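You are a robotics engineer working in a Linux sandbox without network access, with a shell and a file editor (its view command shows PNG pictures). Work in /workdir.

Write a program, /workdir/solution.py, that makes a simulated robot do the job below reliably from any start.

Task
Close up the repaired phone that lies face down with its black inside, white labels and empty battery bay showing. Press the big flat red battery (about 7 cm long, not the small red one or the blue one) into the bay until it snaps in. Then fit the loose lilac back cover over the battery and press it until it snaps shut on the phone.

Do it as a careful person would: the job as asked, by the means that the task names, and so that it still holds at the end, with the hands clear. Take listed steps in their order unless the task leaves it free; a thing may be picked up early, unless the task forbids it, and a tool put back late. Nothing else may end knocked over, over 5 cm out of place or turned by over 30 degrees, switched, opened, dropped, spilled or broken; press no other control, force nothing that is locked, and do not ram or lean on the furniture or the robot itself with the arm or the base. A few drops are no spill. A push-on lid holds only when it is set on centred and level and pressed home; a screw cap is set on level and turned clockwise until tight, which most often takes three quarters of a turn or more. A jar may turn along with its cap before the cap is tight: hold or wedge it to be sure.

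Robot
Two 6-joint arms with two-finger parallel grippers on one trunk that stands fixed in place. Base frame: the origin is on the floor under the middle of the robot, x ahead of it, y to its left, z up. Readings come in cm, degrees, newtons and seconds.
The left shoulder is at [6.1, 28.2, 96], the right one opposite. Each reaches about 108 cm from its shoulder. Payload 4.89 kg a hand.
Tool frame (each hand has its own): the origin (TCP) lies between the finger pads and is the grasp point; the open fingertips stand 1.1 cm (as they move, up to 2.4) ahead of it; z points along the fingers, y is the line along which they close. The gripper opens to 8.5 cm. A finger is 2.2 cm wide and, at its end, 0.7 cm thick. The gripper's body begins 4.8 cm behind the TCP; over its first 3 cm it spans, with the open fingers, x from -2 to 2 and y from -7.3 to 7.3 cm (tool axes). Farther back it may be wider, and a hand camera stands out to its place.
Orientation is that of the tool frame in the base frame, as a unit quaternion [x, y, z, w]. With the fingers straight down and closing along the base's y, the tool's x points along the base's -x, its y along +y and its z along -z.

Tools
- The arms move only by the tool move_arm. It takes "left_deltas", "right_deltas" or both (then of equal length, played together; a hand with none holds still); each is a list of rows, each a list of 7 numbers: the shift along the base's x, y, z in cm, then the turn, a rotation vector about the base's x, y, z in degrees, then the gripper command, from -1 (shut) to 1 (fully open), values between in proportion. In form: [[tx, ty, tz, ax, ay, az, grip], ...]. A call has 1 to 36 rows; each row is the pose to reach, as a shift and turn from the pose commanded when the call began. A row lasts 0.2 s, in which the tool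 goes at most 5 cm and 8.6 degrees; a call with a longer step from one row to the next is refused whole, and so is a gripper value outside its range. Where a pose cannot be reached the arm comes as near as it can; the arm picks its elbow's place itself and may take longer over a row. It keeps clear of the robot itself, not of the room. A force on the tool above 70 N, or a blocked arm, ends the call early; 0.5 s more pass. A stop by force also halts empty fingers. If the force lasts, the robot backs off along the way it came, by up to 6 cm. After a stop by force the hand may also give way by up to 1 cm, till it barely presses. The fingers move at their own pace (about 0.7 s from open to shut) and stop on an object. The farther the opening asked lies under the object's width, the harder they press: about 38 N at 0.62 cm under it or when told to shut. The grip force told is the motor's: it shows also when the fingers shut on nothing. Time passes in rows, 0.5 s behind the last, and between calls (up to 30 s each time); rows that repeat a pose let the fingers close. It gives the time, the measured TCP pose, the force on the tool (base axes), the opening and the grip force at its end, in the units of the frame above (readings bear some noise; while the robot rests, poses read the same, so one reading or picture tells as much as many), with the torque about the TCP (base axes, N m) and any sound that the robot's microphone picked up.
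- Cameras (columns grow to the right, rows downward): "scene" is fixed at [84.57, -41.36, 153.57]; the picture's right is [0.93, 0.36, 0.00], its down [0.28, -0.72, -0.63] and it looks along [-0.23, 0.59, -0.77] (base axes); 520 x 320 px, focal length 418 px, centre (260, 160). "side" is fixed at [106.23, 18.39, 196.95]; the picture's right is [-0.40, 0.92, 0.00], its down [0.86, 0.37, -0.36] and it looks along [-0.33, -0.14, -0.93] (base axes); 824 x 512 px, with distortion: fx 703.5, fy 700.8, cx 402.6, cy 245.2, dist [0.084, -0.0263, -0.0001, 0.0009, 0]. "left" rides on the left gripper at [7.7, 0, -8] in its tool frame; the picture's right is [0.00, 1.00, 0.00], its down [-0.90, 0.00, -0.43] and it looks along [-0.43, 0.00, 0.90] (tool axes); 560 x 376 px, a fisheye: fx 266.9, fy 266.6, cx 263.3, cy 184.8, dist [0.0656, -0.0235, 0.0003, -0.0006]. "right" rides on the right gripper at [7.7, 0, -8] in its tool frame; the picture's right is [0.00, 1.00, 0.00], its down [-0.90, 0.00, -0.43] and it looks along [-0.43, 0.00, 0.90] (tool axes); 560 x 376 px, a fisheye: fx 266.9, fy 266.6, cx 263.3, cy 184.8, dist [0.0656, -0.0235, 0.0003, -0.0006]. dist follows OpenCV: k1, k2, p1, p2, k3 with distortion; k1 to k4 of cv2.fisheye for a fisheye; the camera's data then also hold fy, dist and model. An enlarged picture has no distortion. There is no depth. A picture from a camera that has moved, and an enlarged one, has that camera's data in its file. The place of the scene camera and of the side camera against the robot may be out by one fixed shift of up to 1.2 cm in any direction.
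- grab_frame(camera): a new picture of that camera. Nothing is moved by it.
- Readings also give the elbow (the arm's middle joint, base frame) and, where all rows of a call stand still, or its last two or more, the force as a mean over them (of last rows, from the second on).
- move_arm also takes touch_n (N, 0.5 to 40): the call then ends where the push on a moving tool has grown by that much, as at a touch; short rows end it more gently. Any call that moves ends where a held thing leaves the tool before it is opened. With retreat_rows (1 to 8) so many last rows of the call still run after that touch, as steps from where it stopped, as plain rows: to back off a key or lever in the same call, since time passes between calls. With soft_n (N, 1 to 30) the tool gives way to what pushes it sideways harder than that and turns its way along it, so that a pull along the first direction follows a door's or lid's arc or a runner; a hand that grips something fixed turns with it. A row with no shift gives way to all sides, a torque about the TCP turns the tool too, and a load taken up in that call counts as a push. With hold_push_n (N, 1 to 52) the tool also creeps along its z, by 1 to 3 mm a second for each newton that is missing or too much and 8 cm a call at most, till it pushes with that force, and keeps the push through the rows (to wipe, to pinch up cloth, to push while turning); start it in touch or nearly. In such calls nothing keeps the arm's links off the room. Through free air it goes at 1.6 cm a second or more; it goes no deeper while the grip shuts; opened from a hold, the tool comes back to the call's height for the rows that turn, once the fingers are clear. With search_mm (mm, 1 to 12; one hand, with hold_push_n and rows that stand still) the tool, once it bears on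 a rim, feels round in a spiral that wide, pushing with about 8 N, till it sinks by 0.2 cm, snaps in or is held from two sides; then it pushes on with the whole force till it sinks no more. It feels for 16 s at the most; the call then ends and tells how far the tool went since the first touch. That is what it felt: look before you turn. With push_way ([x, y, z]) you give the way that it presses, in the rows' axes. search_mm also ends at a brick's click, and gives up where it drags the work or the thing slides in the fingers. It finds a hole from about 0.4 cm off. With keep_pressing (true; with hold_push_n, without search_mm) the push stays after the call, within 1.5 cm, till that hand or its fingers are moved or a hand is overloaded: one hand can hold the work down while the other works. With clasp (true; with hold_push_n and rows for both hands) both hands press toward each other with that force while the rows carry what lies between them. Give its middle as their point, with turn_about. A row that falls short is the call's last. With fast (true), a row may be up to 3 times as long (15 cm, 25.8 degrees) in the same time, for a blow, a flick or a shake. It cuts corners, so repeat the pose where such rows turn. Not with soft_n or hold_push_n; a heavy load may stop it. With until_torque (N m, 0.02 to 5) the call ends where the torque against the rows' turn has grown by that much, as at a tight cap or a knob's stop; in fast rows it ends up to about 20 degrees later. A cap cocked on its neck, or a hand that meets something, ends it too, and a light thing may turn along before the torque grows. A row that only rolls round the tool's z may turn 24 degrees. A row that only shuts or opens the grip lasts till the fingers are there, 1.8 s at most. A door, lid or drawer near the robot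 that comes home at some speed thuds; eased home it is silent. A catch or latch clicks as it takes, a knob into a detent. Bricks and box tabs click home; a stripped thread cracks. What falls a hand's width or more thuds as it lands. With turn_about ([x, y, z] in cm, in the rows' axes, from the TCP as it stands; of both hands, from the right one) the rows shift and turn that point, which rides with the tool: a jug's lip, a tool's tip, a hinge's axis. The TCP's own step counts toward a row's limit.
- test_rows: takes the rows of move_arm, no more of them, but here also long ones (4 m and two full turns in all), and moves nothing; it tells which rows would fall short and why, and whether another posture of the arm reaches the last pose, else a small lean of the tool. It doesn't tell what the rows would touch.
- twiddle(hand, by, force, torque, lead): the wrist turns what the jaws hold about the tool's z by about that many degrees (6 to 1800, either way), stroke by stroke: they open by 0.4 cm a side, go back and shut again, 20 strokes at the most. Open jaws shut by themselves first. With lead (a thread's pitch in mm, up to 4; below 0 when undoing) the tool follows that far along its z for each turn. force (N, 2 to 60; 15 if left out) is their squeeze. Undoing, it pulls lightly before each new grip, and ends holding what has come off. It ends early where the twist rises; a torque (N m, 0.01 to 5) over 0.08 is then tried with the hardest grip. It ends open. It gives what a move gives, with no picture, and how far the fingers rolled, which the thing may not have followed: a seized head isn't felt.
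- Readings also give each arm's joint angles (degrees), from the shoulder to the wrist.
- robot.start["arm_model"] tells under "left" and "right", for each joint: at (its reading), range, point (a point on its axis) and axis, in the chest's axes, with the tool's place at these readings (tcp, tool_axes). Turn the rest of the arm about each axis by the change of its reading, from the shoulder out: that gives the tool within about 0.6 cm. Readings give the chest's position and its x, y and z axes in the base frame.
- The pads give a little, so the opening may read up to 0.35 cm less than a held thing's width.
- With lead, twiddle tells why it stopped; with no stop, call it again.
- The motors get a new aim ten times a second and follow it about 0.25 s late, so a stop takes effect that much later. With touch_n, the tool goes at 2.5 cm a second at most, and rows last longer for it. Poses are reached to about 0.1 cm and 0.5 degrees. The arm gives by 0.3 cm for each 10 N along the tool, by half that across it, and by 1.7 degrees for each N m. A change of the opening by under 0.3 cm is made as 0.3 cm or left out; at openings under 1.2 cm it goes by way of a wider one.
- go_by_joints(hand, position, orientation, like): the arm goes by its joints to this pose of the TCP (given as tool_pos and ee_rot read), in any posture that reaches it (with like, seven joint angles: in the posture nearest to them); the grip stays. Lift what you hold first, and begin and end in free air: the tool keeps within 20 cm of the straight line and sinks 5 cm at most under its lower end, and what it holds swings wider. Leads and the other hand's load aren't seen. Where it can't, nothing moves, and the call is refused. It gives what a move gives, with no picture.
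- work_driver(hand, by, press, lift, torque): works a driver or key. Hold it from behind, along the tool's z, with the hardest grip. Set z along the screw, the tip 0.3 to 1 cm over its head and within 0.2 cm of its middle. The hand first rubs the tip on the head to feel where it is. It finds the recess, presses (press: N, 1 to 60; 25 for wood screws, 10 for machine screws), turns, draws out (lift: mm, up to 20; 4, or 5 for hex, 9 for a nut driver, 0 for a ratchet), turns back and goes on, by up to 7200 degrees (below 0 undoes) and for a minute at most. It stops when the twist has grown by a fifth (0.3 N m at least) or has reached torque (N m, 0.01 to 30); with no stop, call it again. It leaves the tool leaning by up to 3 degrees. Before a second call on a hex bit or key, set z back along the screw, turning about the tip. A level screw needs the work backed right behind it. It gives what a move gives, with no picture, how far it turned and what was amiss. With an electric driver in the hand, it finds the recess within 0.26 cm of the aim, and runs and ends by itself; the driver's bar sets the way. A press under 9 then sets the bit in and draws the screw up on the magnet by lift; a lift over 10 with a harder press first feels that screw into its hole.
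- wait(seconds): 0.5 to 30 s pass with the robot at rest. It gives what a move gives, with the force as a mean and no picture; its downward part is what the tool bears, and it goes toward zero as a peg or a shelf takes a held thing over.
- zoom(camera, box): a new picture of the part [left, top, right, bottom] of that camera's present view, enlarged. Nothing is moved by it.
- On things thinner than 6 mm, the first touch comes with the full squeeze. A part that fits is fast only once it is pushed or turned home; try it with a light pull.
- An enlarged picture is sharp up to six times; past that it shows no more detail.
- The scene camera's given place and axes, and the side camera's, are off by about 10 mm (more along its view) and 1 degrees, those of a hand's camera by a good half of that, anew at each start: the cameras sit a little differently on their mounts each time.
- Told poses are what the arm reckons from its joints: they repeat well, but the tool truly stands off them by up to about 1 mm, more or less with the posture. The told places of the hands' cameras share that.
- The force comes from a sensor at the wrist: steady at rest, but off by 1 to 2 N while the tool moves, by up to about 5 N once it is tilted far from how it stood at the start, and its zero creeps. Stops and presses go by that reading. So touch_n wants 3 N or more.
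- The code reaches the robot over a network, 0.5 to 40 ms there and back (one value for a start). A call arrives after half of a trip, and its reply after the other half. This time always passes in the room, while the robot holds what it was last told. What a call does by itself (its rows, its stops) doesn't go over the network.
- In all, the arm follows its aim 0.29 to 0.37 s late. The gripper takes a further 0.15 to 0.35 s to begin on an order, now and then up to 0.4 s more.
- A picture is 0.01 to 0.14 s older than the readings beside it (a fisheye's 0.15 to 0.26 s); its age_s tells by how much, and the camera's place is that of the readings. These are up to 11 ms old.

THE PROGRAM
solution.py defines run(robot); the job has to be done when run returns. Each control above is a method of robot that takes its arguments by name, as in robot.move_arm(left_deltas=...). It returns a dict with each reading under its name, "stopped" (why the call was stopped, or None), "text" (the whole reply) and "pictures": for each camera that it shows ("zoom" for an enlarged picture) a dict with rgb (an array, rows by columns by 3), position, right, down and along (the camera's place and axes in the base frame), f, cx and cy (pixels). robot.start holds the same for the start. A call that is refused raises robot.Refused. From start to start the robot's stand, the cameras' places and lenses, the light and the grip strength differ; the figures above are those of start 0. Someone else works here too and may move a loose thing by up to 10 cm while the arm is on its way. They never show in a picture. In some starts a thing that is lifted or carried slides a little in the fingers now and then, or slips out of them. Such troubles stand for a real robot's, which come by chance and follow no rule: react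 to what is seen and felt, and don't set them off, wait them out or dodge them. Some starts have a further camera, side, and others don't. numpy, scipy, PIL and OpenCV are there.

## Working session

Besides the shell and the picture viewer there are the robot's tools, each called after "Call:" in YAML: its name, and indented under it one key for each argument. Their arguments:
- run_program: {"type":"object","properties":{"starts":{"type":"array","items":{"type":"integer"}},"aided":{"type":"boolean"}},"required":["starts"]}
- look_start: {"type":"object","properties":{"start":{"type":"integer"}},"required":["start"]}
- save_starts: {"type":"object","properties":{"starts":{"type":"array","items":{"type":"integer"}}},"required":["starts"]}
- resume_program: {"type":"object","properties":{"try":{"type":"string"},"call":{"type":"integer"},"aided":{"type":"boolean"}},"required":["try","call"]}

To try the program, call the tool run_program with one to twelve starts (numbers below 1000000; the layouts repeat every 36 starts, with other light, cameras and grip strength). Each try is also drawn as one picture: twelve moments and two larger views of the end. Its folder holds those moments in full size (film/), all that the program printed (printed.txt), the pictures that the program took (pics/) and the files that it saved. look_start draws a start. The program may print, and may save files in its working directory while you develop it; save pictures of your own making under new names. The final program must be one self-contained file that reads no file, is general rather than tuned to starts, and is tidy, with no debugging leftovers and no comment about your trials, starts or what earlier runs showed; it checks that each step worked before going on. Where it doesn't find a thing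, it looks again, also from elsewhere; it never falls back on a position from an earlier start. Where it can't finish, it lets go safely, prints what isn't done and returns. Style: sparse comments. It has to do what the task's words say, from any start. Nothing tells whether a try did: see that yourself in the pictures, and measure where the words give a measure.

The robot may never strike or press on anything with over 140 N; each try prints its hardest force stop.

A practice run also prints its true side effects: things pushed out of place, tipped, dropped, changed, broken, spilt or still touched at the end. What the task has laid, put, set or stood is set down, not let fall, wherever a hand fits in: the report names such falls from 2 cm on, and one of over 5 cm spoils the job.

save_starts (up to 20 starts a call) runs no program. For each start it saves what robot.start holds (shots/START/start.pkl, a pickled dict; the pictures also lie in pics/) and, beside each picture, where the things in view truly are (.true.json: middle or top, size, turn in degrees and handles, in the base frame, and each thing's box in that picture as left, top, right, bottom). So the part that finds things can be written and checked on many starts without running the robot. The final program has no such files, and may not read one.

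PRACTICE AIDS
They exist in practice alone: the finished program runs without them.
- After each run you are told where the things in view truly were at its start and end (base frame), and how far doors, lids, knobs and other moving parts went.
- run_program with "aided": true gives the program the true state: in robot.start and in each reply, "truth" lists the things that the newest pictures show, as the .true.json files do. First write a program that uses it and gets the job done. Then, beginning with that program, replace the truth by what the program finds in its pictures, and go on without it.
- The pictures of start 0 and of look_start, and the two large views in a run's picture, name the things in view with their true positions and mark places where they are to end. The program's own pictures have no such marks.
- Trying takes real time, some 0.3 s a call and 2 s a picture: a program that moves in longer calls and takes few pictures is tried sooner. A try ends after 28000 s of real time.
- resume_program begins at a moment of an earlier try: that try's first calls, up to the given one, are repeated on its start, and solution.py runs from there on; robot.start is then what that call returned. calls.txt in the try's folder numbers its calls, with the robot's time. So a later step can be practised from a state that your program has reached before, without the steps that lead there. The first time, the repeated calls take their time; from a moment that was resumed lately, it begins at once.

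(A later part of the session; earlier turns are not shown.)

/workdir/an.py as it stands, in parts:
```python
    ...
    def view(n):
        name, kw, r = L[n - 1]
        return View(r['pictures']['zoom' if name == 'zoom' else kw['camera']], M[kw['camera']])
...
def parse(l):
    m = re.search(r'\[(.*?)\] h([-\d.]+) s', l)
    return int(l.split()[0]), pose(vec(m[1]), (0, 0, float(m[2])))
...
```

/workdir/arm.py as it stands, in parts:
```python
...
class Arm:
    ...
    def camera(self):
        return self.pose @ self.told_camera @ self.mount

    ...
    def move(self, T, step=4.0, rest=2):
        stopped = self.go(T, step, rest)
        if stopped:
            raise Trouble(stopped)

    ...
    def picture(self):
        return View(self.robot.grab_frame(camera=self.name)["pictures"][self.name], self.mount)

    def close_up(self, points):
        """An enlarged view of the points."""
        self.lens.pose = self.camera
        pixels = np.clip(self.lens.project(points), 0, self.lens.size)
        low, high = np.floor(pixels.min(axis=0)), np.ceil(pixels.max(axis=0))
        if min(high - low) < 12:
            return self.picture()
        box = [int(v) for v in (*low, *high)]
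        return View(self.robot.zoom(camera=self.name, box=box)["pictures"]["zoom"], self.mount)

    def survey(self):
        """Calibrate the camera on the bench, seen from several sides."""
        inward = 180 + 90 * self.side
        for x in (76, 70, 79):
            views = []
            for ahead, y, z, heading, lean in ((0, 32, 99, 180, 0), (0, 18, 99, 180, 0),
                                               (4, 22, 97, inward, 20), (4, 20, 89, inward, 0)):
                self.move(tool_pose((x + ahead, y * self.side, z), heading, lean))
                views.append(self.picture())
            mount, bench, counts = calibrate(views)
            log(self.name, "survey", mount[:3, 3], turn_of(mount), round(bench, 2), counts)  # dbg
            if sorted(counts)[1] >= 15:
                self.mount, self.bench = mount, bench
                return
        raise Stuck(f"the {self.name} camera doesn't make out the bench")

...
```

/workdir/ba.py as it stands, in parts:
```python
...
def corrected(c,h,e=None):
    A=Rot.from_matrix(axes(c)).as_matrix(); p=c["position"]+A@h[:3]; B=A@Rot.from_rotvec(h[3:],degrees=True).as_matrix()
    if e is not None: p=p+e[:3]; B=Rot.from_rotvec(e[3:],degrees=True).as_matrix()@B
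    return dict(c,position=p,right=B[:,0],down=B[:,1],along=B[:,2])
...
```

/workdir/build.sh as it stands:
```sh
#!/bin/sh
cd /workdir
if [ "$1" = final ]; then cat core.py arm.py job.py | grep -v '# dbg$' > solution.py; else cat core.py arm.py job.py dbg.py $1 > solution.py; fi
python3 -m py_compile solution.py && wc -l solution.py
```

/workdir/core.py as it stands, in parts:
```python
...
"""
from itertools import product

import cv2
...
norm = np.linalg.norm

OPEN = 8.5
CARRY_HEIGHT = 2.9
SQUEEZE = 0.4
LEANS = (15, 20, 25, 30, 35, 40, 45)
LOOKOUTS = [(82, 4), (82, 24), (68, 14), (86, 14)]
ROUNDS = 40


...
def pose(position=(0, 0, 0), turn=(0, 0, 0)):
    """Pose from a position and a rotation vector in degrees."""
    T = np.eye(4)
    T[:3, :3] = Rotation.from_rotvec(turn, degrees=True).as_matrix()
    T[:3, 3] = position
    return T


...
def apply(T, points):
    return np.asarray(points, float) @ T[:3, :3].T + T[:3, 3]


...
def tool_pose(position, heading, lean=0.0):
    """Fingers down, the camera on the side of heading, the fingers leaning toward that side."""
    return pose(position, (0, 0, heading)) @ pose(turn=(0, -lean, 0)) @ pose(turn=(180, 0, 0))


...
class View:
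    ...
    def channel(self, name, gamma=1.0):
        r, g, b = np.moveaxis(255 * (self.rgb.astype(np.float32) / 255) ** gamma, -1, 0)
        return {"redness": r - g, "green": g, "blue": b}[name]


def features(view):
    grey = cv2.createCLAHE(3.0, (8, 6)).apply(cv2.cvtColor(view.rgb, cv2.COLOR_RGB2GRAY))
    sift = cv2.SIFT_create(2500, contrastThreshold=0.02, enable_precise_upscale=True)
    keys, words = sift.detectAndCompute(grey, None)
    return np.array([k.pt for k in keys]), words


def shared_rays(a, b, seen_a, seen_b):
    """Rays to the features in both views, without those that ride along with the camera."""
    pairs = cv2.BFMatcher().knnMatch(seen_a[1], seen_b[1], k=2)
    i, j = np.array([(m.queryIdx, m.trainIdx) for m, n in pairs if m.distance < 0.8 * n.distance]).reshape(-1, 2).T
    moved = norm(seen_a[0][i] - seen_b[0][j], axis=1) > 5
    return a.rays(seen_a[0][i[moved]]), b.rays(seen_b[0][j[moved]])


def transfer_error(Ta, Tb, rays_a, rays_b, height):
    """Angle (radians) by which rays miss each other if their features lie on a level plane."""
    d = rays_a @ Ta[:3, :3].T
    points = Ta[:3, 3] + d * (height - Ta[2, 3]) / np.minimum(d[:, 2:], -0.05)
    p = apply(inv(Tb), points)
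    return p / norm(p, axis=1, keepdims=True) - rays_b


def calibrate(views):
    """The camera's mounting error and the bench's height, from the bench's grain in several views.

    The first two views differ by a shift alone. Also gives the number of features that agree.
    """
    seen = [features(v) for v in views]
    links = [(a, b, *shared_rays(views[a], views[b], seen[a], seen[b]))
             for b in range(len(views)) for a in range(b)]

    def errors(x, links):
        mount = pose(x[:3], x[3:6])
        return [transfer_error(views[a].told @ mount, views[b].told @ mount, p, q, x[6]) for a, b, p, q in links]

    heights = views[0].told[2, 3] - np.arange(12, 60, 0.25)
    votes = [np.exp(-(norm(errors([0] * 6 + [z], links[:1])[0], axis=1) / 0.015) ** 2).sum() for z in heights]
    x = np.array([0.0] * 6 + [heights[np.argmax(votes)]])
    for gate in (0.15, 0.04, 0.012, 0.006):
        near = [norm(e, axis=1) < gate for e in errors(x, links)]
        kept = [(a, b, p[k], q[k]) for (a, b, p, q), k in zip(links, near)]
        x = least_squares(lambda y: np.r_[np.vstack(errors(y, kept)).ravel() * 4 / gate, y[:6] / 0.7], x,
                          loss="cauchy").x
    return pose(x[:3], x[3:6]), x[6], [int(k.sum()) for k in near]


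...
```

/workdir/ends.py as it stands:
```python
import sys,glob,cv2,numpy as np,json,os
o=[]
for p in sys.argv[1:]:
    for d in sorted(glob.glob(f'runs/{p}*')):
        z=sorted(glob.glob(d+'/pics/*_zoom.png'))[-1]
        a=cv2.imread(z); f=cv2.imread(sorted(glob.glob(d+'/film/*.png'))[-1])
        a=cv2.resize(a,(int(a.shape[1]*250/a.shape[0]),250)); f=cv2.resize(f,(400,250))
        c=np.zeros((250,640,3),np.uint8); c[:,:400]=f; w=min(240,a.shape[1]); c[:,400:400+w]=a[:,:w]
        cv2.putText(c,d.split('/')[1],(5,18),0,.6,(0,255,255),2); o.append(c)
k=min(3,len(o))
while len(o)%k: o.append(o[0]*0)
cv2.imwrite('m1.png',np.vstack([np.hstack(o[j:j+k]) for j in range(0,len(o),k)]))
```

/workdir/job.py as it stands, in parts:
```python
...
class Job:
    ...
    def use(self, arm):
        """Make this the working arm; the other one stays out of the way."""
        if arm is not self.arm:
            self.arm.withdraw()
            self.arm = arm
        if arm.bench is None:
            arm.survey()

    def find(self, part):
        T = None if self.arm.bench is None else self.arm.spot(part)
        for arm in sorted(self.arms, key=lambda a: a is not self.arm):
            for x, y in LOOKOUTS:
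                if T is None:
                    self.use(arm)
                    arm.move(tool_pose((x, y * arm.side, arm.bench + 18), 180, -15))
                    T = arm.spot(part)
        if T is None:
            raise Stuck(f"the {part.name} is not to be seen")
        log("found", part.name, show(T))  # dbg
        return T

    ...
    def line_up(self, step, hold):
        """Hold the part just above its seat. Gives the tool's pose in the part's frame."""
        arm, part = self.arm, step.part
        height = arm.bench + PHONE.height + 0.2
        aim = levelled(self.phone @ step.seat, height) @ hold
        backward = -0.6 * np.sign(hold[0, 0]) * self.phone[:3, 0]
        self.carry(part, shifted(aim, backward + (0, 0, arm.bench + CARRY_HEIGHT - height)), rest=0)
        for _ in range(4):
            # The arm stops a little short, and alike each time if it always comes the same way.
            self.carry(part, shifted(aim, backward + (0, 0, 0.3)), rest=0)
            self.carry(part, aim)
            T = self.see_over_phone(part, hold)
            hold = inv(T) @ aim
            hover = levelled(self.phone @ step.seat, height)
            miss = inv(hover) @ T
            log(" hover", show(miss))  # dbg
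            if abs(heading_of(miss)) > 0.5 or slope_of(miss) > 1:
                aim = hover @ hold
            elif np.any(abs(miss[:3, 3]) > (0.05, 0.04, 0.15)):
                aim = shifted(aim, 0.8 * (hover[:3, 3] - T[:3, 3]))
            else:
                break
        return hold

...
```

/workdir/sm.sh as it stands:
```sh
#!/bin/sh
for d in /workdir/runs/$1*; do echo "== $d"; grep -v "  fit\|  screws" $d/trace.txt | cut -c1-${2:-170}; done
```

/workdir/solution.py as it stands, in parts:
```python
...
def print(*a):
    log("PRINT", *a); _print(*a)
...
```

```bash
cd /workdir && python3 - <<'E'
def sub(f, a, b):
    s = open(f).read(); assert s.count(a) == 1, (f, a, s.count(a)); open(f, 'w').write(s.replace(a, b))

sub('core.py', 'from itertools import product\n', 'from functools import cached_property\nfrom itertools import combinations, product\n')
sub('core.py', '''OPEN = 8.5
CARRY_HEIGHT = 2.9
SQUEEZE = 0.4
LEANS = (15, 20, 25, 30, 35, 40, 45)
LOOKOUTS = [(82, 4), (82, 24), (68, 14), (86, 14)]
ROUNDS = 40
''', '''OPEN = 8.5
SQUEEZE = 0.4
CARRY_HEIGHT = 2.9
LEANS = (15, 20, 25, 30, 35, 40, 45)
LOOKOUTS = [(82, 4), (82, 24), (68, 14), (86, 14)]  # spread over an arm's reach: ahead, and out to its side
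ROUNDS = 40
''')
sub('core.py', '''        return {"redness": r - g, "green": g, "blue": b}[name]


def features(view):
    grey = cv2.createCLAHE(3.0, (8, 6)).apply(cv2.cvtColor(view.rgb, cv2.COLOR_RGB2GRAY))
    sift = cv2.SIFT_create(2500, contrastThreshold=0.02, enable_precise_upscale=True)
    keys, words = sift.detectAndCompute(grey, None)
    return np.array([k.pt for k in keys]), words


def shared_rays(a, b, seen_a, seen_b):
    """Rays to the features in both views, without those that ride along with the camera."""
    pairs = cv2.BFMatcher().knnMatch(seen_a[1], seen_b[1], k=2)
    i, j = np.array([(m.queryIdx, m.trainIdx) for m, n in pairs if m.distance < 0.8 * n.distance]).reshape(-1, 2).T
    moved = norm(seen_a[0][i] - seen_b[0][j], axis=1) > 5
    return a.rays(seen_a[0][i[moved]]), b.rays(seen_b[0][j[moved]])
''', '''        return {"redness": r - g, "green": g, "blue": b}[name]

    @cached_property
    def features(self):
        grey = cv2.createCLAHE(3.0, (8, 6)).apply(cv2.cvtColor(self.rgb, cv2.COLOR_RGB2GRAY))
        sift = cv2.SIFT_create(2500, contrastThreshold=0.02, enable_precise_upscale=True)
        keys, words = sift.detectAndCompute(grey, None)
        return np.array([k.pt for k in keys]), words


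def shared_rays(a, b):
    """Rays to the features in both views, without those that ride along with the camera."""
    (pixels_a, words_a), (pixels_b, words_b) = a.features, b.features
    pairs = cv2.BFMatcher().knnMatch(words_a, words_b, k=2)
    clear = [(m.queryIdx, m.trainIdx) for m, n in pairs if m.distance < 0.8 * n.distance]
    i, j = np.array(clear, int).reshape(-1, 2).T
    moved = norm(pixels_a[i] - pixels_b[j], axis=1) > 5
    return a.rays(pixels_a[i[moved]]), b.rays(pixels_b[j[moved]])
''')
sub('core.py', '''def calibrate(views):
    """The camera's mounting error and the bench's height, from the bench's grain in several views.

    The first two views differ by a shift alone. Also gives the number of features that agree.
    """
    seen = [features(v) for v in views]
    links = [(a, b, *shared_rays(views[a], views[b], seen[a], seen[b]))
             for b in range(len(views)) for a in range(b)]

    def errors(x, links):
        mount = pose(x[:3], x[3:6])
        return [transfer_error(views[a].told @ mount, views[b].told @ mount, p, q, x[6]) for a, b, p, q in links]

    heights = views[0].told[2, 3] - np.arange(12, 60, 0.25)
    votes = [np.exp(-(norm(errors([0] * 6 + [z], links[:1])[0], axis=1) / 0.015) ** 2).sum() for z in heights]
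    x = np.array([0.0] * 6 + [heights[np.argmax(votes)]])
''', '''def rough_bench(a, b):
    """The bench's height from two views that differ by a shift alone; None if too few features agree."""
    rays = shared_rays(a, b)
    heights = a.told[2, 3] - np.arange(12, 60, 0.25)
    votes = [np.exp(-(norm(transfer_error(a.told, b.told, *rays, z), axis=1) / 0.015) ** 2).sum() for z in heights]
    return heights[np.argmax(votes)] if max(votes) > 30 else None


def calibrate(views, bench):
    """The camera's mounting error and the bench's height, from the bench's grain in several views.

    Also gives the number of features that agree, for each pair of views.
    """
    links = [(a, b, *shared_rays(a, b)) for a, b in combinations(views, 2)]

    def errors(x, links):
        mount = pose(x[:3], x[3:6])
        return [transfer_error(a.told @ mount, b.told @ mount, p, q, x[6]) for a, b, p, q in links]

    x = np.array([0.0] * 6 + [bench])
''')
sub('arm.py', '''    def close_up(self, points):
''', '''    def look_from(self, ahead, out, height, heading=180, lean=0):
        self.move(tool_pose((ahead, out * self.side, height), heading, lean))
        return self.picture()

    def close_up(self, points):
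''')
sub('arm.py', '''        for x in (76, 70, 79):
            views = []
            for ahead, y, z, heading, lean in ((0, 32, 99, 180, 0), (0, 18, 99, 180, 0),
                                               (4, 22, 97, inward, 20), (4, 20, 89, inward, 0)):
                self.move(tool_pose((x + ahead, y * self.side, z), heading, lean))
                views.append(self.picture())
            mount, bench, counts = calibrate(views)
''', '''        for ahead in (76, 70, 79):
            views = [self.look_from(ahead, out, 99) for out in (32, 18)]
            bench = rough_bench(*views)
            if bench is None:
                continue
            views.append(self.look_from(ahead + 4, 22, bench + 19, inward, lean=20))
            views.append(self.look_from(ahead + 4, 20, bench + 11, inward))
            mount, bench, counts = calibrate(views, bench)
''')
sub('job.py', '''            for x, y in LOOKOUTS:
                if T is None:
                    self.use(arm)
                    arm.move(tool_pose((x, y * arm.side, arm.bench + 18), 180, -15))
''', '''            for ahead, out in LOOKOUTS:
                if T is None:
                    self.use(arm)
                    arm.move(tool_pose((ahead, out * arm.side, arm.bench + 18), 180, -15))
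''')
sub('job.py', "            # The arm stops a little short, and alike each time if it always comes the same way.\n",
    "            # Always come in the same way, so that the arm's shortfall repeats and can be corrected.\n")
E
awk 'length>120 && !/# dbg$/ {print FILENAME": "FNR": "length}' core.py arm.py job.py; ./build.sh
```

```text
871 solution.py
```

Call:
run_program:
  starts: [136,137,138,139,140,141,142,143,144,145,146,147]

```text
start 136: the program ran to its end; ended at 145 s after 111 calls; force stops 0; side effects: none; picture: runs/034_start136/film.png
truly, at the start (base frame, cm): rear housing middle [89.0, 5.0, 79.1], turned -90.0 degrees; back cover middle [89.0, 22.0, 78.2], turned -90.0 degrees
truly, at the end (base frame, cm): rear housing middle [89.1, 5.0, 79.1], turned -90.0 degrees
truly, parts that move: station heat knob turns from -120 (shut) to 120 (open) degrees: -120 at the start, -120 to -120 on the way, -120 at the end
Done: the battery and the cover have snapped in.

start 137: the program ran to its end; ended at 145 s after 108 calls; force stops 0; side effects: none; picture: runs/034_start137/film.png
truly, at the start (base frame, cm): rear housing middle [89.0, 0.0, 79.1], turned -90.0 degrees; phone battery middle [89.0, -17.0, 78.2], turned -90.0 degrees; back cover middle [89.0, 17.0, 78.2], turned -90.0 degrees; keypad phone middle [89.0, 0.0, 78.4], turned -90.0 degrees
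truly, at the end (base frame, cm): rear housing middle [89.1, -0.1, 79.1], turned -90.0 degrees; housing screw middle [87.0, 5.7, 78.8], turned -90.0 degrees; housing screw middle [91.3, 5.7, 78.8], turned -90.0 degrees; back cover middle [89.1, -0.1, 79.3], turned -90.0 degrees; phone battery middle [89.1, -0.5, 79.2], turned -90.0 degrees
truly, parts that move: station heat knob turns from -120 (shut) to 120 (open) degrees: -120 at the start, -120 to -120 on the way, -120 at the end; station power switch turns from -10 (shut) to 10 (open) degrees: -10 at the start, -10 to -10 on the way, -10 at the end
Done: the battery and the cover have snapped in.

start 138: the program ran to its end; ended at 143 s after 112 calls; force stops 0; side effects: none; picture: runs/034_start138/film.png
truly, at the start (base frame, cm): rear housing middle [89.0, 5.0, 79.1], turned -90.0 degrees; back cover middle [89.0, 22.0, 78.2], turned -90.0 degrees; phone battery middle [89.0, -12.0, 78.2], turned -90.0 degrees
truly, at the end (base frame, cm): rear housing middle [89.0, 5.0, 79.1], turned -90.0 degrees
truly, parts that move: station heat knob turns from -120 (shut) to 120 (open) degrees: -120 at the start, -120 to -120 on the way, -120 at the end; station power switch turns from -10 (shut) to 10 (open) degrees: -10 at the start, -10 to -10 on the way, -10 at the end
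Done: the battery and the cover have snapped in.

start 139: the program ran to its end; ended at 142 s after 110 calls; force stops 0; side effects: none; picture: runs/034_start139/film.png
truly, at the start (base frame, cm): rear housing middle [89.0, 0.0, 79.1], turned -90.0 degrees; phone battery middle [89.0, -17.0, 78.2], turned -90.0 degrees; keypad phone middle [89.0, 0.0, 78.4], turned -90.0 degrees; soldering iron middle [106.5, -32.4, 81.1], turned 0.0 degrees; back cover middle [89.0, 17.0, 78.2], turned -90.0 degrees; iron rest middle [106.5, -31.5, 80.0], turned -90.0 degrees; speaker board middle [102.5, -45.0, 78.1], turned -90.0 degrees
truly, at the end (base frame, cm): rear housing middle [89.0, 0.0, 79.1], turned -90.0 degrees; phone battery middle [89.0, -0.4, 79.2], turned -90.0 degrees; back cover middle [89.0, 0.0, 79.3], turned -90.0 degrees; keypad phone middle [89.0, 0.0, 78.4], turned -90.0 degrees; housing screw middle [86.9, 5.8, 78.8], turned -90.0 degrees; soldering iron middle [106.5, -32.4, 81.1], turned 0.0 degrees; iron rest middle [106.5, -31.5, 80.0], turned -90.0 degrees; speaker board middle [102.5, -45.0, 78.1], turned -90.0 degrees
truly, parts that move: station heat knob turns from -120 (shut) to 120 (open) degrees: -120 at the start, -120 to -120 on the way, -120 at the end; station power switch turns from -10 (shut) to 10 (open) degrees: -10 at the start, -10 to -10 on the way, -10 at the end
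Done: the battery and the cover have snapped in.

start 140: the program ran to its end; ended at 139 s after 105 calls; force stops 0; side effects: none; picture: runs/034_start140/film.png
truly, at the start (base frame, cm): rear housing middle [89.0, 0.0, 79.1], turned -90.0 degrees; back cover middle [89.0, 17.0, 78.2], turned -90.0 degrees; phone battery middle [89.0, -17.0, 78.2], turned -90.0 degrees
truly, at the end (base frame, cm): rear housing middle [89.0, 0.0, 79.1], turned -90.0 degrees
truly, parts that move: station heat knob turns from -120 (shut) to 120 (open) degrees: -120 at the start, -120 to -120 on the way, -120 at the end; station power switch turns from -10 (shut) to 10 (open) degrees: -10 at the start, -10 to -10 on the way, -10 at the end
Done: the battery and the cover have snapped in.

start 141: the program ran to its end; ended at 138 s after 99 calls; force stops 0; side effects: none; picture: runs/034_start141/film.png
truly, at the start (base frame, cm): rear housing middle [89.0, 0.0, 79.1], turned -90.0 degrees; back cover middle [89.0, 17.0, 78.2], turned -90.0 degrees
truly, at the end (base frame, cm): rear housing middle [89.0, 0.0, 79.1], turned -90.0 degrees; housing screw middle [86.9, 5.9, 78.8], turned -90.0 degrees; housing screw middle [91.2, 5.9, 78.8], turned -90.0 degrees; back cover middle [89.0, 0.0, 79.3], turned -90.0 degrees; phone battery middle [89.0, -0.4, 79.2], turned -90.0 degrees
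truly, parts that move: station heat knob turns from -120 (shut) to 120 (open) degrees: -120 at the start, -120 to -120 on the way, -120 at the end; station power switch turns from -10 (shut) to 10 (open) degrees: -10 at the start, -10 to -10 on the way, -10 at the end
Done: the battery and the cover have snapped in.

start 142: the program ran to its end; ended at 139 s after 102 calls; force stops 0; side effects: none; picture: runs/034_start142/film.png
truly, at the start (base frame, cm): rear housing middle [89.0, 0.0, 79.1], turned -90.0 degrees; back cover middle [89.0, 17.0, 78.2], turned -90.0 degrees; charging socket middle [105.5, 29.5, 78.1], turned -80.0 degrees; keypad phone middle [89.0, 0.0, 78.4], turned -90.0 degrees
truly, at the end (base frame, cm): rear housing middle [88.9, 0.0, 79.1], turned -90.0 degrees; housing screw middle [86.8, 5.9, 78.8], turned -90.0 degrees; housing screw middle [91.1, 5.9, 78.8], turned -90.0 degrees; charging socket middle [105.5, 29.5, 78.1], turned -80.0 degrees; back cover middle [88.9, 0.0, 79.3], turned -90.0 degrees; phone battery middle [88.9, -0.4, 79.2], turned -90.0 degrees; keypad phone middle [88.9, 0.0, 78.4], turned -90.0 degrees
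truly, parts that move: station heat knob turns from -120 (shut) to 120 (open) degrees: -120 at the start, -120 to -120 on the way, -120 at the end; station power switch turns from -10 (shut) to 10 (open) degrees: -10 at the start, -10 to -10 on the way, -10 at the end
Done: the battery and the cover have snapped in.

start 143: the program ran to its end; ended at 210 s after 170 calls; force stops 0; side effects: none; picture: runs/034_start143/film.png
truly, at the start (base frame, cm): rear housing middle [89.0, 0.0, 79.1], turned -90.0 degrees; phone battery middle [89.0, -17.0, 78.2], turned -90.0 degrees; keypad phone middle [89.0, 0.0, 78.4], turned -90.0 degrees; soldering iron middle [106.5, -32.4, 81.1], turned 0.0 degrees; iron rest middle [106.5, -31.5, 80.0], turned -90.0 degrees; speaker board middle [102.5, -45.0, 78.1], turned -90.0 degrees; back cover middle [89.0, 17.0, 78.2], turned -90.0 degrees
truly, at the end (base frame, cm): rear housing middle [89.1, -0.1, 79.1], turned -90.0 degrees; phone battery middle [89.1, -0.5, 79.2], turned -90.0 degrees; back cover middle [89.1, -0.1, 79.3], turned -90.0 degrees; keypad phone middle [89.1, -0.1, 78.4], turned -90.0 degrees; soldering iron middle [106.5, -32.4, 81.1], turned 0.0 degrees; housing screw middle [86.9, 5.7, 78.8], turned -90.0 degrees; iron rest middle [106.5, -31.5, 80.0], turned -90.0 degrees; speaker board middle [102.5, -45.0, 78.1], turned -90.0 degrees; housing screw middle [91.2, 5.8, 78.8], turned -90.0 degrees
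truly, parts that move: station heat knob turns from -120 (shut) to 120 (open) degrees: -120 at the start, -120 to -120 on the way, -120 at the end; station power switch turns from -10 (shut) to 10 (open) degrees: -10 at the start, -10 to -10 on the way, -10 at the end
Trying again: stopped in row 5 (right hand): the held thing left the tool; the commanded pose is now the measured one.
Trying again: stopped in row 3 (right hand): the held thing left the tool; the commanded pose is now the measured one.
Trying again: stopped in row 5 (right hand): the held thing left the tool; the commanded pose is now the measured one.
Trying again: stopped in row 1 (right hand): the held thing left the tool; the commanded pose is now the measured one.
Done: the battery and the cover have snapped in.

start 144: the program ran to its end; ended at 141 s after 102 calls; force stops 0; side effects: none; picture: runs/034_start144/film.png
truly, at the start (base frame, cm): rear housing middle [84.0, 5.0, 79.1], turned -90.0 degrees; back cover middle [84.0, 22.0, 78.2], turned -90.0 degrees; phone battery middle [84.0, -12.0, 78.2], turned -90.0 degrees; keypad phone middle [84.0, 5.0, 78.4], turned -90.0 degrees
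truly, at the end (base frame, cm): rear housing middle [84.0, 5.0, 79.1], turned -90.0 degrees; housing screw middle [81.9, -0.9, 78.8], turned -90.0 degrees; back cover middle [84.0, 5.0, 79.3], turned -90.0 degrees; phone battery middle [84.0, 4.6, 79.2], turned -90.0 degrees; housing screw middle [86.2, -0.9, 78.8], turned -90.0 degrees; keypad phone middle [84.0, 5.0, 78.4], turned -90.0 degrees
truly, parts that move: station heat knob turns from -120 (shut) to 120 (open) degrees: -120 at the start, -120 to -120 on the way, -120 at the end; station power switch turns from -10 (shut) to 10 (open) degrees: -10 at the start, -10 to -10 on the way, -10 at the end
Done: the battery and the cover have snapped in.

start 145: the program ran to its end; ended at 143 s after 105 calls; force stops 0; side effects: none; picture: runs/034_start145/film.png
truly, at the start (base frame, cm): rear housing middle [89.0, 5.0, 79.1], turned -90.0 degrees; back cover middle [89.0, 22.0, 78.2], turned -90.0 degrees; keypad phone middle [89.0, 5.0, 78.4], turned -90.0 degrees; charging socket middle [105.5, 34.5, 78.1], turned -80.0 degrees; phone battery middle [89.0, -12.0, 78.2], turned -90.0 degrees
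truly, at the end (base frame, cm): rear housing middle [88.9, 5.0, 79.1], turned -90.0 degrees; back cover middle [88.9, 5.0, 79.3], turned -90.0 degrees; phone battery middle [88.9, 4.6, 79.2], turned -90.0 degrees; keypad phone middle [88.9, 5.0, 78.4], turned -90.0 degrees; charging socket middle [105.5, 34.5, 78.1], turned -80.0 degrees; housing screw middle [86.8, -0.9, 78.8], turned -90.0 degrees; housing screw middle [91.1, -0.9, 78.8], turned -90.0 degrees
truly, parts that move: station heat knob turns from -120 (shut) to 120 (open) degrees: -120 at the start, -120 to -120 on the way, -120 at the end; station power switch turns from -10 (shut) to 10 (open) degrees: -10 at the start, -10 to -10 on the way, -10 at the end
Done: the battery and the cover have snapped in.

start 146: the program ran to its end; ended at 145 s after 103 calls; force stops 0; side effects: none; picture: runs/034_start146/film.png
truly, at the start (base frame, cm): rear housing middle [89.0, 0.0, 79.1], turned -90.0 degrees; phone battery middle [89.0, -17.0, 78.2], turned -90.0 degrees; soldering iron middle [106.5, -32.4, 81.1], turned 0.0 degrees; keypad phone middle [89.0, 0.0, 78.4], turned -90.0 degrees; back cover middle [89.0, 17.0, 78.2], turned -90.0 degrees; speaker board middle [102.5, -45.0, 78.1], turned -90.0 degrees; iron rest middle [106.5, -31.5, 80.0], turned -90.0 degrees
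truly, at the end (base frame, cm): rear housing middle [89.1, 0.0, 79.1], turned -90.0 degrees; phone battery middle [89.1, -0.4, 79.2], turned -90.0 degrees; back cover middle [89.1, 0.0, 79.3], turned -90.0 degrees; soldering iron middle [106.5, -32.4, 81.1], turned 0.0 degrees; keypad phone middle [89.1, 0.0, 78.4], turned -90.0 degrees; housing screw middle [86.9, 5.8, 78.8], turned -90.0 degrees; speaker board middle [102.5, -45.0, 78.1], turned -90.0 degrees; iron rest middle [106.5, -31.5, 80.0], turned -90.0 degrees
truly, parts that move: station heat knob turns from -120 (shut) to 120 (open) degrees: -120 at the start, -120 to -120 on the way, -120 at the end; station power switch turns from -10 (shut) to 10 (open) degrees: -10 at the start, -10 to -10 on the way, -10 at the end
Done: the battery and the cover have snapped in.

start 147: the program ran to its end; ended at 136 s after 102 calls; force stops 0; side effects: none; picture: runs/034_start147/film.png
truly, at the start (base frame, cm): rear housing middle [84.0, 5.0, 79.1], turned -90.0 degrees; back cover middle [84.0, 22.0, 78.2], turned -90.0 degrees; phone battery middle [84.0, -12.0, 78.2], turned -90.0 degrees; keypad phone middle [84.0, 5.0, 78.4], turned -90.0 degrees; USB cable plug middle [106.8, 52.8, 89.8], turned -92.0 degrees; soldering iron middle [101.5, -27.4, 81.1], turned 0.0 degrees; speaker board middle [97.5, -40.0, 78.1], turned -90.0 degrees; USB cable middle [107.0, 53.2, 111.8]
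truly, at the end (base frame, cm): rear housing middle [84.1, 5.0, 79.1], turned -90.0 degrees; charging socket middle [100.5, 34.5, 78.1], turned -80.0 degrees; back cover middle [84.1, 5.0, 79.3], turned -90.0 degrees; phone battery middle [84.1, 4.6, 79.2], turned -90.0 degrees; keypad phone middle [84.1, 5.0, 78.4], turned -90.0 degrees; housing screw middle [81.9, -0.9, 78.8], turned -90.0 degrees; housing screw middle [86.2, -0.9, 78.8], turned -90.0 degrees; USB cable plug middle [106.8, 52.8, 89.8], turned -92.0 degrees; soldering iron middle [101.5, -27.4, 81.1], turned 0.0 degrees; speaker board middle [97.5, -40.0, 78.1], turned -90.0 degrees; USB cable middle [107.0, 53.2, 111.8]
truly, parts that move: station heat knob turns from -120 (shut) to 120 (open) degrees: -120 at the start, -120 to -120 on the way, -120 at the end; station power switch turns from -10 (shut) to 10 (open) degrees: -10 at the start, -10 to -10 on the way, -10 at the end
Done: the battery and the cover have snapped in.
```

```bash
cd /workdir && for d in runs/034_start*; do echo $d $(grep " above" $d/trace.txt | tail -1 | cut -c11-) $(grep "  press" $d/trace.txt | sed 's/.*, \([0-9.]*\)\] snaps/\1 s/' | tr '\n' ';'); done; python3 ends.py 034_start136 034_start138 034_start140; ./sm.sh 034_start143 130 | head -50
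```

```text
runs/034_start136 above [88.966 4.943 79.103] h90.02 s0.19 heights [1.122 1.135 1.09 1.102] 12.4 s 1;22.2 s 2;
runs/034_start137 above [89.032 -0.068 79.088] h90.29 s0.24 heights [1.08 1.069 1.032 1.022] 11.5 s 1;21.3 s 2;
runs/034_start138 above [88.99 5.031 79.079] h89.97 s0.22 heights [1.058 1.052 1.01 1.004] 12.4 s 1;22.0 s 2;
runs/034_start139 above [89.063 -0.099 78.943] h89.86 s0.30 heights [1.126 1.105 1.078 1.057] 12.5 s 1;20.5 s 2;
runs/034_start140 above [88.975 0.135 79.131] h89.88 s0.19 heights [1.105 1.105 1.062 1.062] 11.9 s 1;21.9 s 2;
runs/034_start141 above [88.942 -0.007 79.066] h90.01 s0.13 heights [1.149 1.14 1.129 1.12 ] 11.8 s 1;20.6 s 2;
runs/034_start142 above [88.756 -0.038 79.059] h89.80 s0.19 heights [1.086 1.104 1.072 1.09 ] 12.2 s 1;21.5 s 2;
runs/034_start143 above [89.056 -0.235 79.074] h90.48 s0.20 heights [1.103 1.094 1.064 1.055] 11.3 s 1;20.7 s 2;
runs/034_start144 above [84.037 4.922 79.111] h89.98 s0.17 heights [1.118 1.111 1.083 1.076] 11.8 s 1;22.6 s 2;
runs/034_start145 above [88.873 4.984 79.112] h90.26 s0.12 heights [1.123 1.123 1.096 1.095] 11.0 s 1;21.9 s 2;
runs/034_start146 above [89.109 0.002 79.184] h89.96 s0.12 heights [1.137 1.131 1.113 1.107] 11.6 s 1;22.0 s 2;
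runs/034_start147 above [84.083 4.956 79.146] h89.85 s0.34 heights [1.136 1.106 1.104 1.074] 11.8 s 1;22.1 s 2;
== /workdir/runs/034_start143
  8   9.6 right survey [ 0.655  0.094 -0.527] [ 0.415  0.013 -0.104] 77.95 [387, 217, 104, 310, 191, 315]
 11  15.9 found phone [89.056 -0.01  78.065] h89.97 s0.00
 13  15.9 found battery [ 89.057 -17.005  78.06 ] h89.92 s0.07
 15  15.9 found cover [89.125 17.035 78.006] h89.88 s0.10
 16  15.9 stance right 0 15
 18  31.2 above [ 89.11  -17.084  78.011] h90.01 s0.27 heights [0.04  0.059 0.059 0.078] 
 20  36.1 bench seen 78.01 felt 77.98 True
 23  40.7 PRINT Trying again: stopped in row 5 (right hand): the held thing left the tool; the commanded pose is now the measured 
 27  44.5 found battery [ 89.325 -17.077  77.996] h87.84 s0.37
 28  44.5 stance right 0 15
 30  48.8 above [ 89.315 -17.069  77.953] h87.85 s0.42 heights [-0.048 -0.015 -0.032  0.001] 
 32  53.5 bench seen 77.95 felt 77.98 True
 36  58.6 lifted [ 89.434 -17.111  80.865] h87.85 s0.50 4.77 17.6
 39  61.1 phone [89.116 -0.056 77.987] h90.00 s0.00 z 0.01 
 41  63.0 PRINT Trying again: stopped in row 3 (right hand): the held thing left the tool; the commanded pose is now the measured 
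 45  66.8 found battery [89.39  -0.959 79.454] h91.74 s0.36
 47  66.8 stance right 0 20
 49  71.0 above [89.427 -1.004 79.455] h91.75 s0.43 heights [1.449 1.482 1.47  1.502] 
 54  78.4 lifted [89.532 -0.996 80.814] h91.41 s1.75 4.77 17.9
 56  79.9 PRINT Trying again: stopped in row 5 (right hand): the held thing left the tool; the commanded pose is now the measured 
 60  83.7 found battery [89.306 -4.168 79.425] h89.49 s0.63
 61  83.7 stance right 0 15
 63  87.6 above [89.304 -4.031 79.52 ] h89.48 s0.32 heights [1.517 1.539 1.542 1.563] 
 68  94.9 lifted [89.394 -4.174 80.797] h89.65 s0.72 4.77 17.5
 71  96.4 phone [89.154 -0.063 78.002] h90.13 s0.00 z 0.02 
 76  99.8  hover [ 0.063  0.043 -0.01 ] h-0.02 s0.26
 77 100.9 PRINT Trying again: stopped in row 1 (right hand): the held thing left the tool; the commanded pose is now the measured 
 81 104.9 found battery [89.155 -0.977 79.228] h90.71 s4.26
 83 104.9 stance right 0 20
 85 108.6 above [89.166 -0.946 79.191] h90.75 s4.36 heights [1.463 1.5   0.924 0.961] 
 90 116.0 lifted [89.264 -1.045 80.902] h90.81 s0.97 4.77 17.4
 93 117.8 phone [89.187 -0.069 77.992] h90.42 s0.00 z 0.01 
 98 121.2  hover [-0.012  0.023 -0.112] h-0.06 s0.17
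100 123.9  touch [-0.002  0.008  0.227] h-0.06 s0.40 heights [1.211 1.178 1.214 1.181] tool 79.10
102 126.4 stance right 0 15
104 127.6 above [89.172 -0.459 78.886] h90.34 s0.30 heights [0.9   0.924 0.889 0.912] 
110 137.4  press 0 [-1.6, -0.7, 11.3] snaps 1
114 142.0 stance right 0 20
116 143.2 above [89.197 -0.505 78.923] h90.33 s0.41 heights [0.92  0.952 0.936 0.968] 
117 143.2 bay [-0.412  0.007  0.929] h-0.10 s0.52
127 158.9 left survey [ 0.043 -0.02   0.749] [ 0.407  0.517 -0.288] 77.82 [355, 182, 85, 335, 192, 309]
129 158.9 stance left 180 20
131 161.9 above [89.009 16.814 77.848] h90.01 s0.27 heights [ 0.06   0.048  0.007 -0.005] 
133 166.3 bench seen 77.85 felt 78.00 True
137 171.1 lifted [89.063 16.797 80.912] h90.01 s0.12 5.55 17.5
140 173.5 phone [89.037 -0.145 78.005] h90.45 s0.00 z 0.01 
145 176.9  hover [0.082 0.024 0.027] h0.01 s0.17
148 179.0  hover [ 0.033  0.024 -0.025] h0.02 s0.13
150 181.5  touch [-0.054  0.028  0.124] h0.01 s0.11 heights [1.232 1.238 1.211 1.217] tool 79.20
```

View /workdir/m1.png

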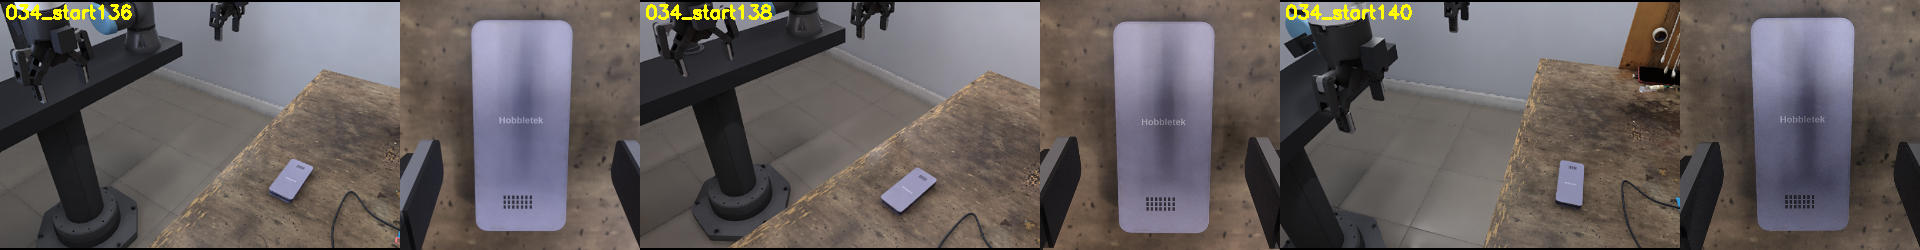

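```bash
cd /workdir && ./build.sh final && grep -n "log(\|show(\| tr(\|dbg\|pickle\|open(\|truth\|#" solution.py; python3 - <<'E'
import ast,builtins,re
src=open('/workdir/solution.py').read(); t=ast.parse(src)
defs=[n.name for n in ast.walk(t) if isinstance(n,(ast.FunctionDef,ast.ClassDef))]
defs+=[x.id for n in t.body if isinstance(n,ast.Assign) for x in n.targets if isinstance(x,ast.Name)]
defs+=[a.asname or a.name for n in t.body if isinstance(n,(ast.Import,ast.ImportFrom)) for a in n.names]
print('used once only:',[d for d in defs if len(re.findall(r'\b'+d+r'\b',src))<2])
attrs={n.attr for n in ast.walk(t) if isinstance(n,ast.Attribute) and isinstance(n.ctx,ast.Store)}
loads={n.attr for n in ast.walk(t) if isinstance(n,ast.Attribute) and isinstance(n.ctx,ast.Load)}
print('attrs never read:',attrs-loads)
for f in [n for n in ast.walk(t) if isinstance(n,ast.FunctionDef)]:
    st={n.id for n in ast.walk(f) if isinstance(n,ast.Name) and isinstance(n.ctx,ast.Store)}|{a.arg for a in f.args.args}
    ld={n.id for n in ast.walk(f) if isinstance(n,ast.Name) and isinstance(n.ctx,ast.Load)}
    if st-ld-{'_','self'}: print(f.name,'unused',st-ld-{'_','self'})
stored={n.id for n in ast.walk(t) if isinstance(n,ast.Name) and isinstance(n.ctx,ast.Store)}|set(defs)|{n.arg for n in ast.walk(t) if isinstance(n,ast.arg)}|{n.name for n in ast.walk(t) if isinstance(n,ast.ExceptHandler)}
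print('undefined:',{n.id for n in ast.walk(t) if isinstance(n,ast.Name) and isinstance(n.ctx,ast.Load)}-stored-set(dir(builtins)))
print('longest line',max(map(len,src.split('\n'))))
E
```

```text
824 solution.py
22:LOOKOUTS = [(82, 4), (82, 24), (68, 14), (86, 14)]  # spread over an arm's reach: ahead, and out to its side
26:# ---------------------------------------------------------------- geometry
75:# ---------------------------------------------------------------- cameras
175:# ---------------------------------------------------------------- the parts' looks
302:    if edges.outline:  # where a side face shows, the outline is not the top's edge
360:# ---------------------------------------------------------------- arms
519:# ---------------------------------------------------------------- the job
663:            # Keep both fingers above the phone; closing, they push a part with one side in the bay to that side.
748:            # Always come in the same way, so that the arm's shortfall repeats and can be corrected.
used once only: ['run']
attrs never read: set()
undefined: set()
longest line 119
```

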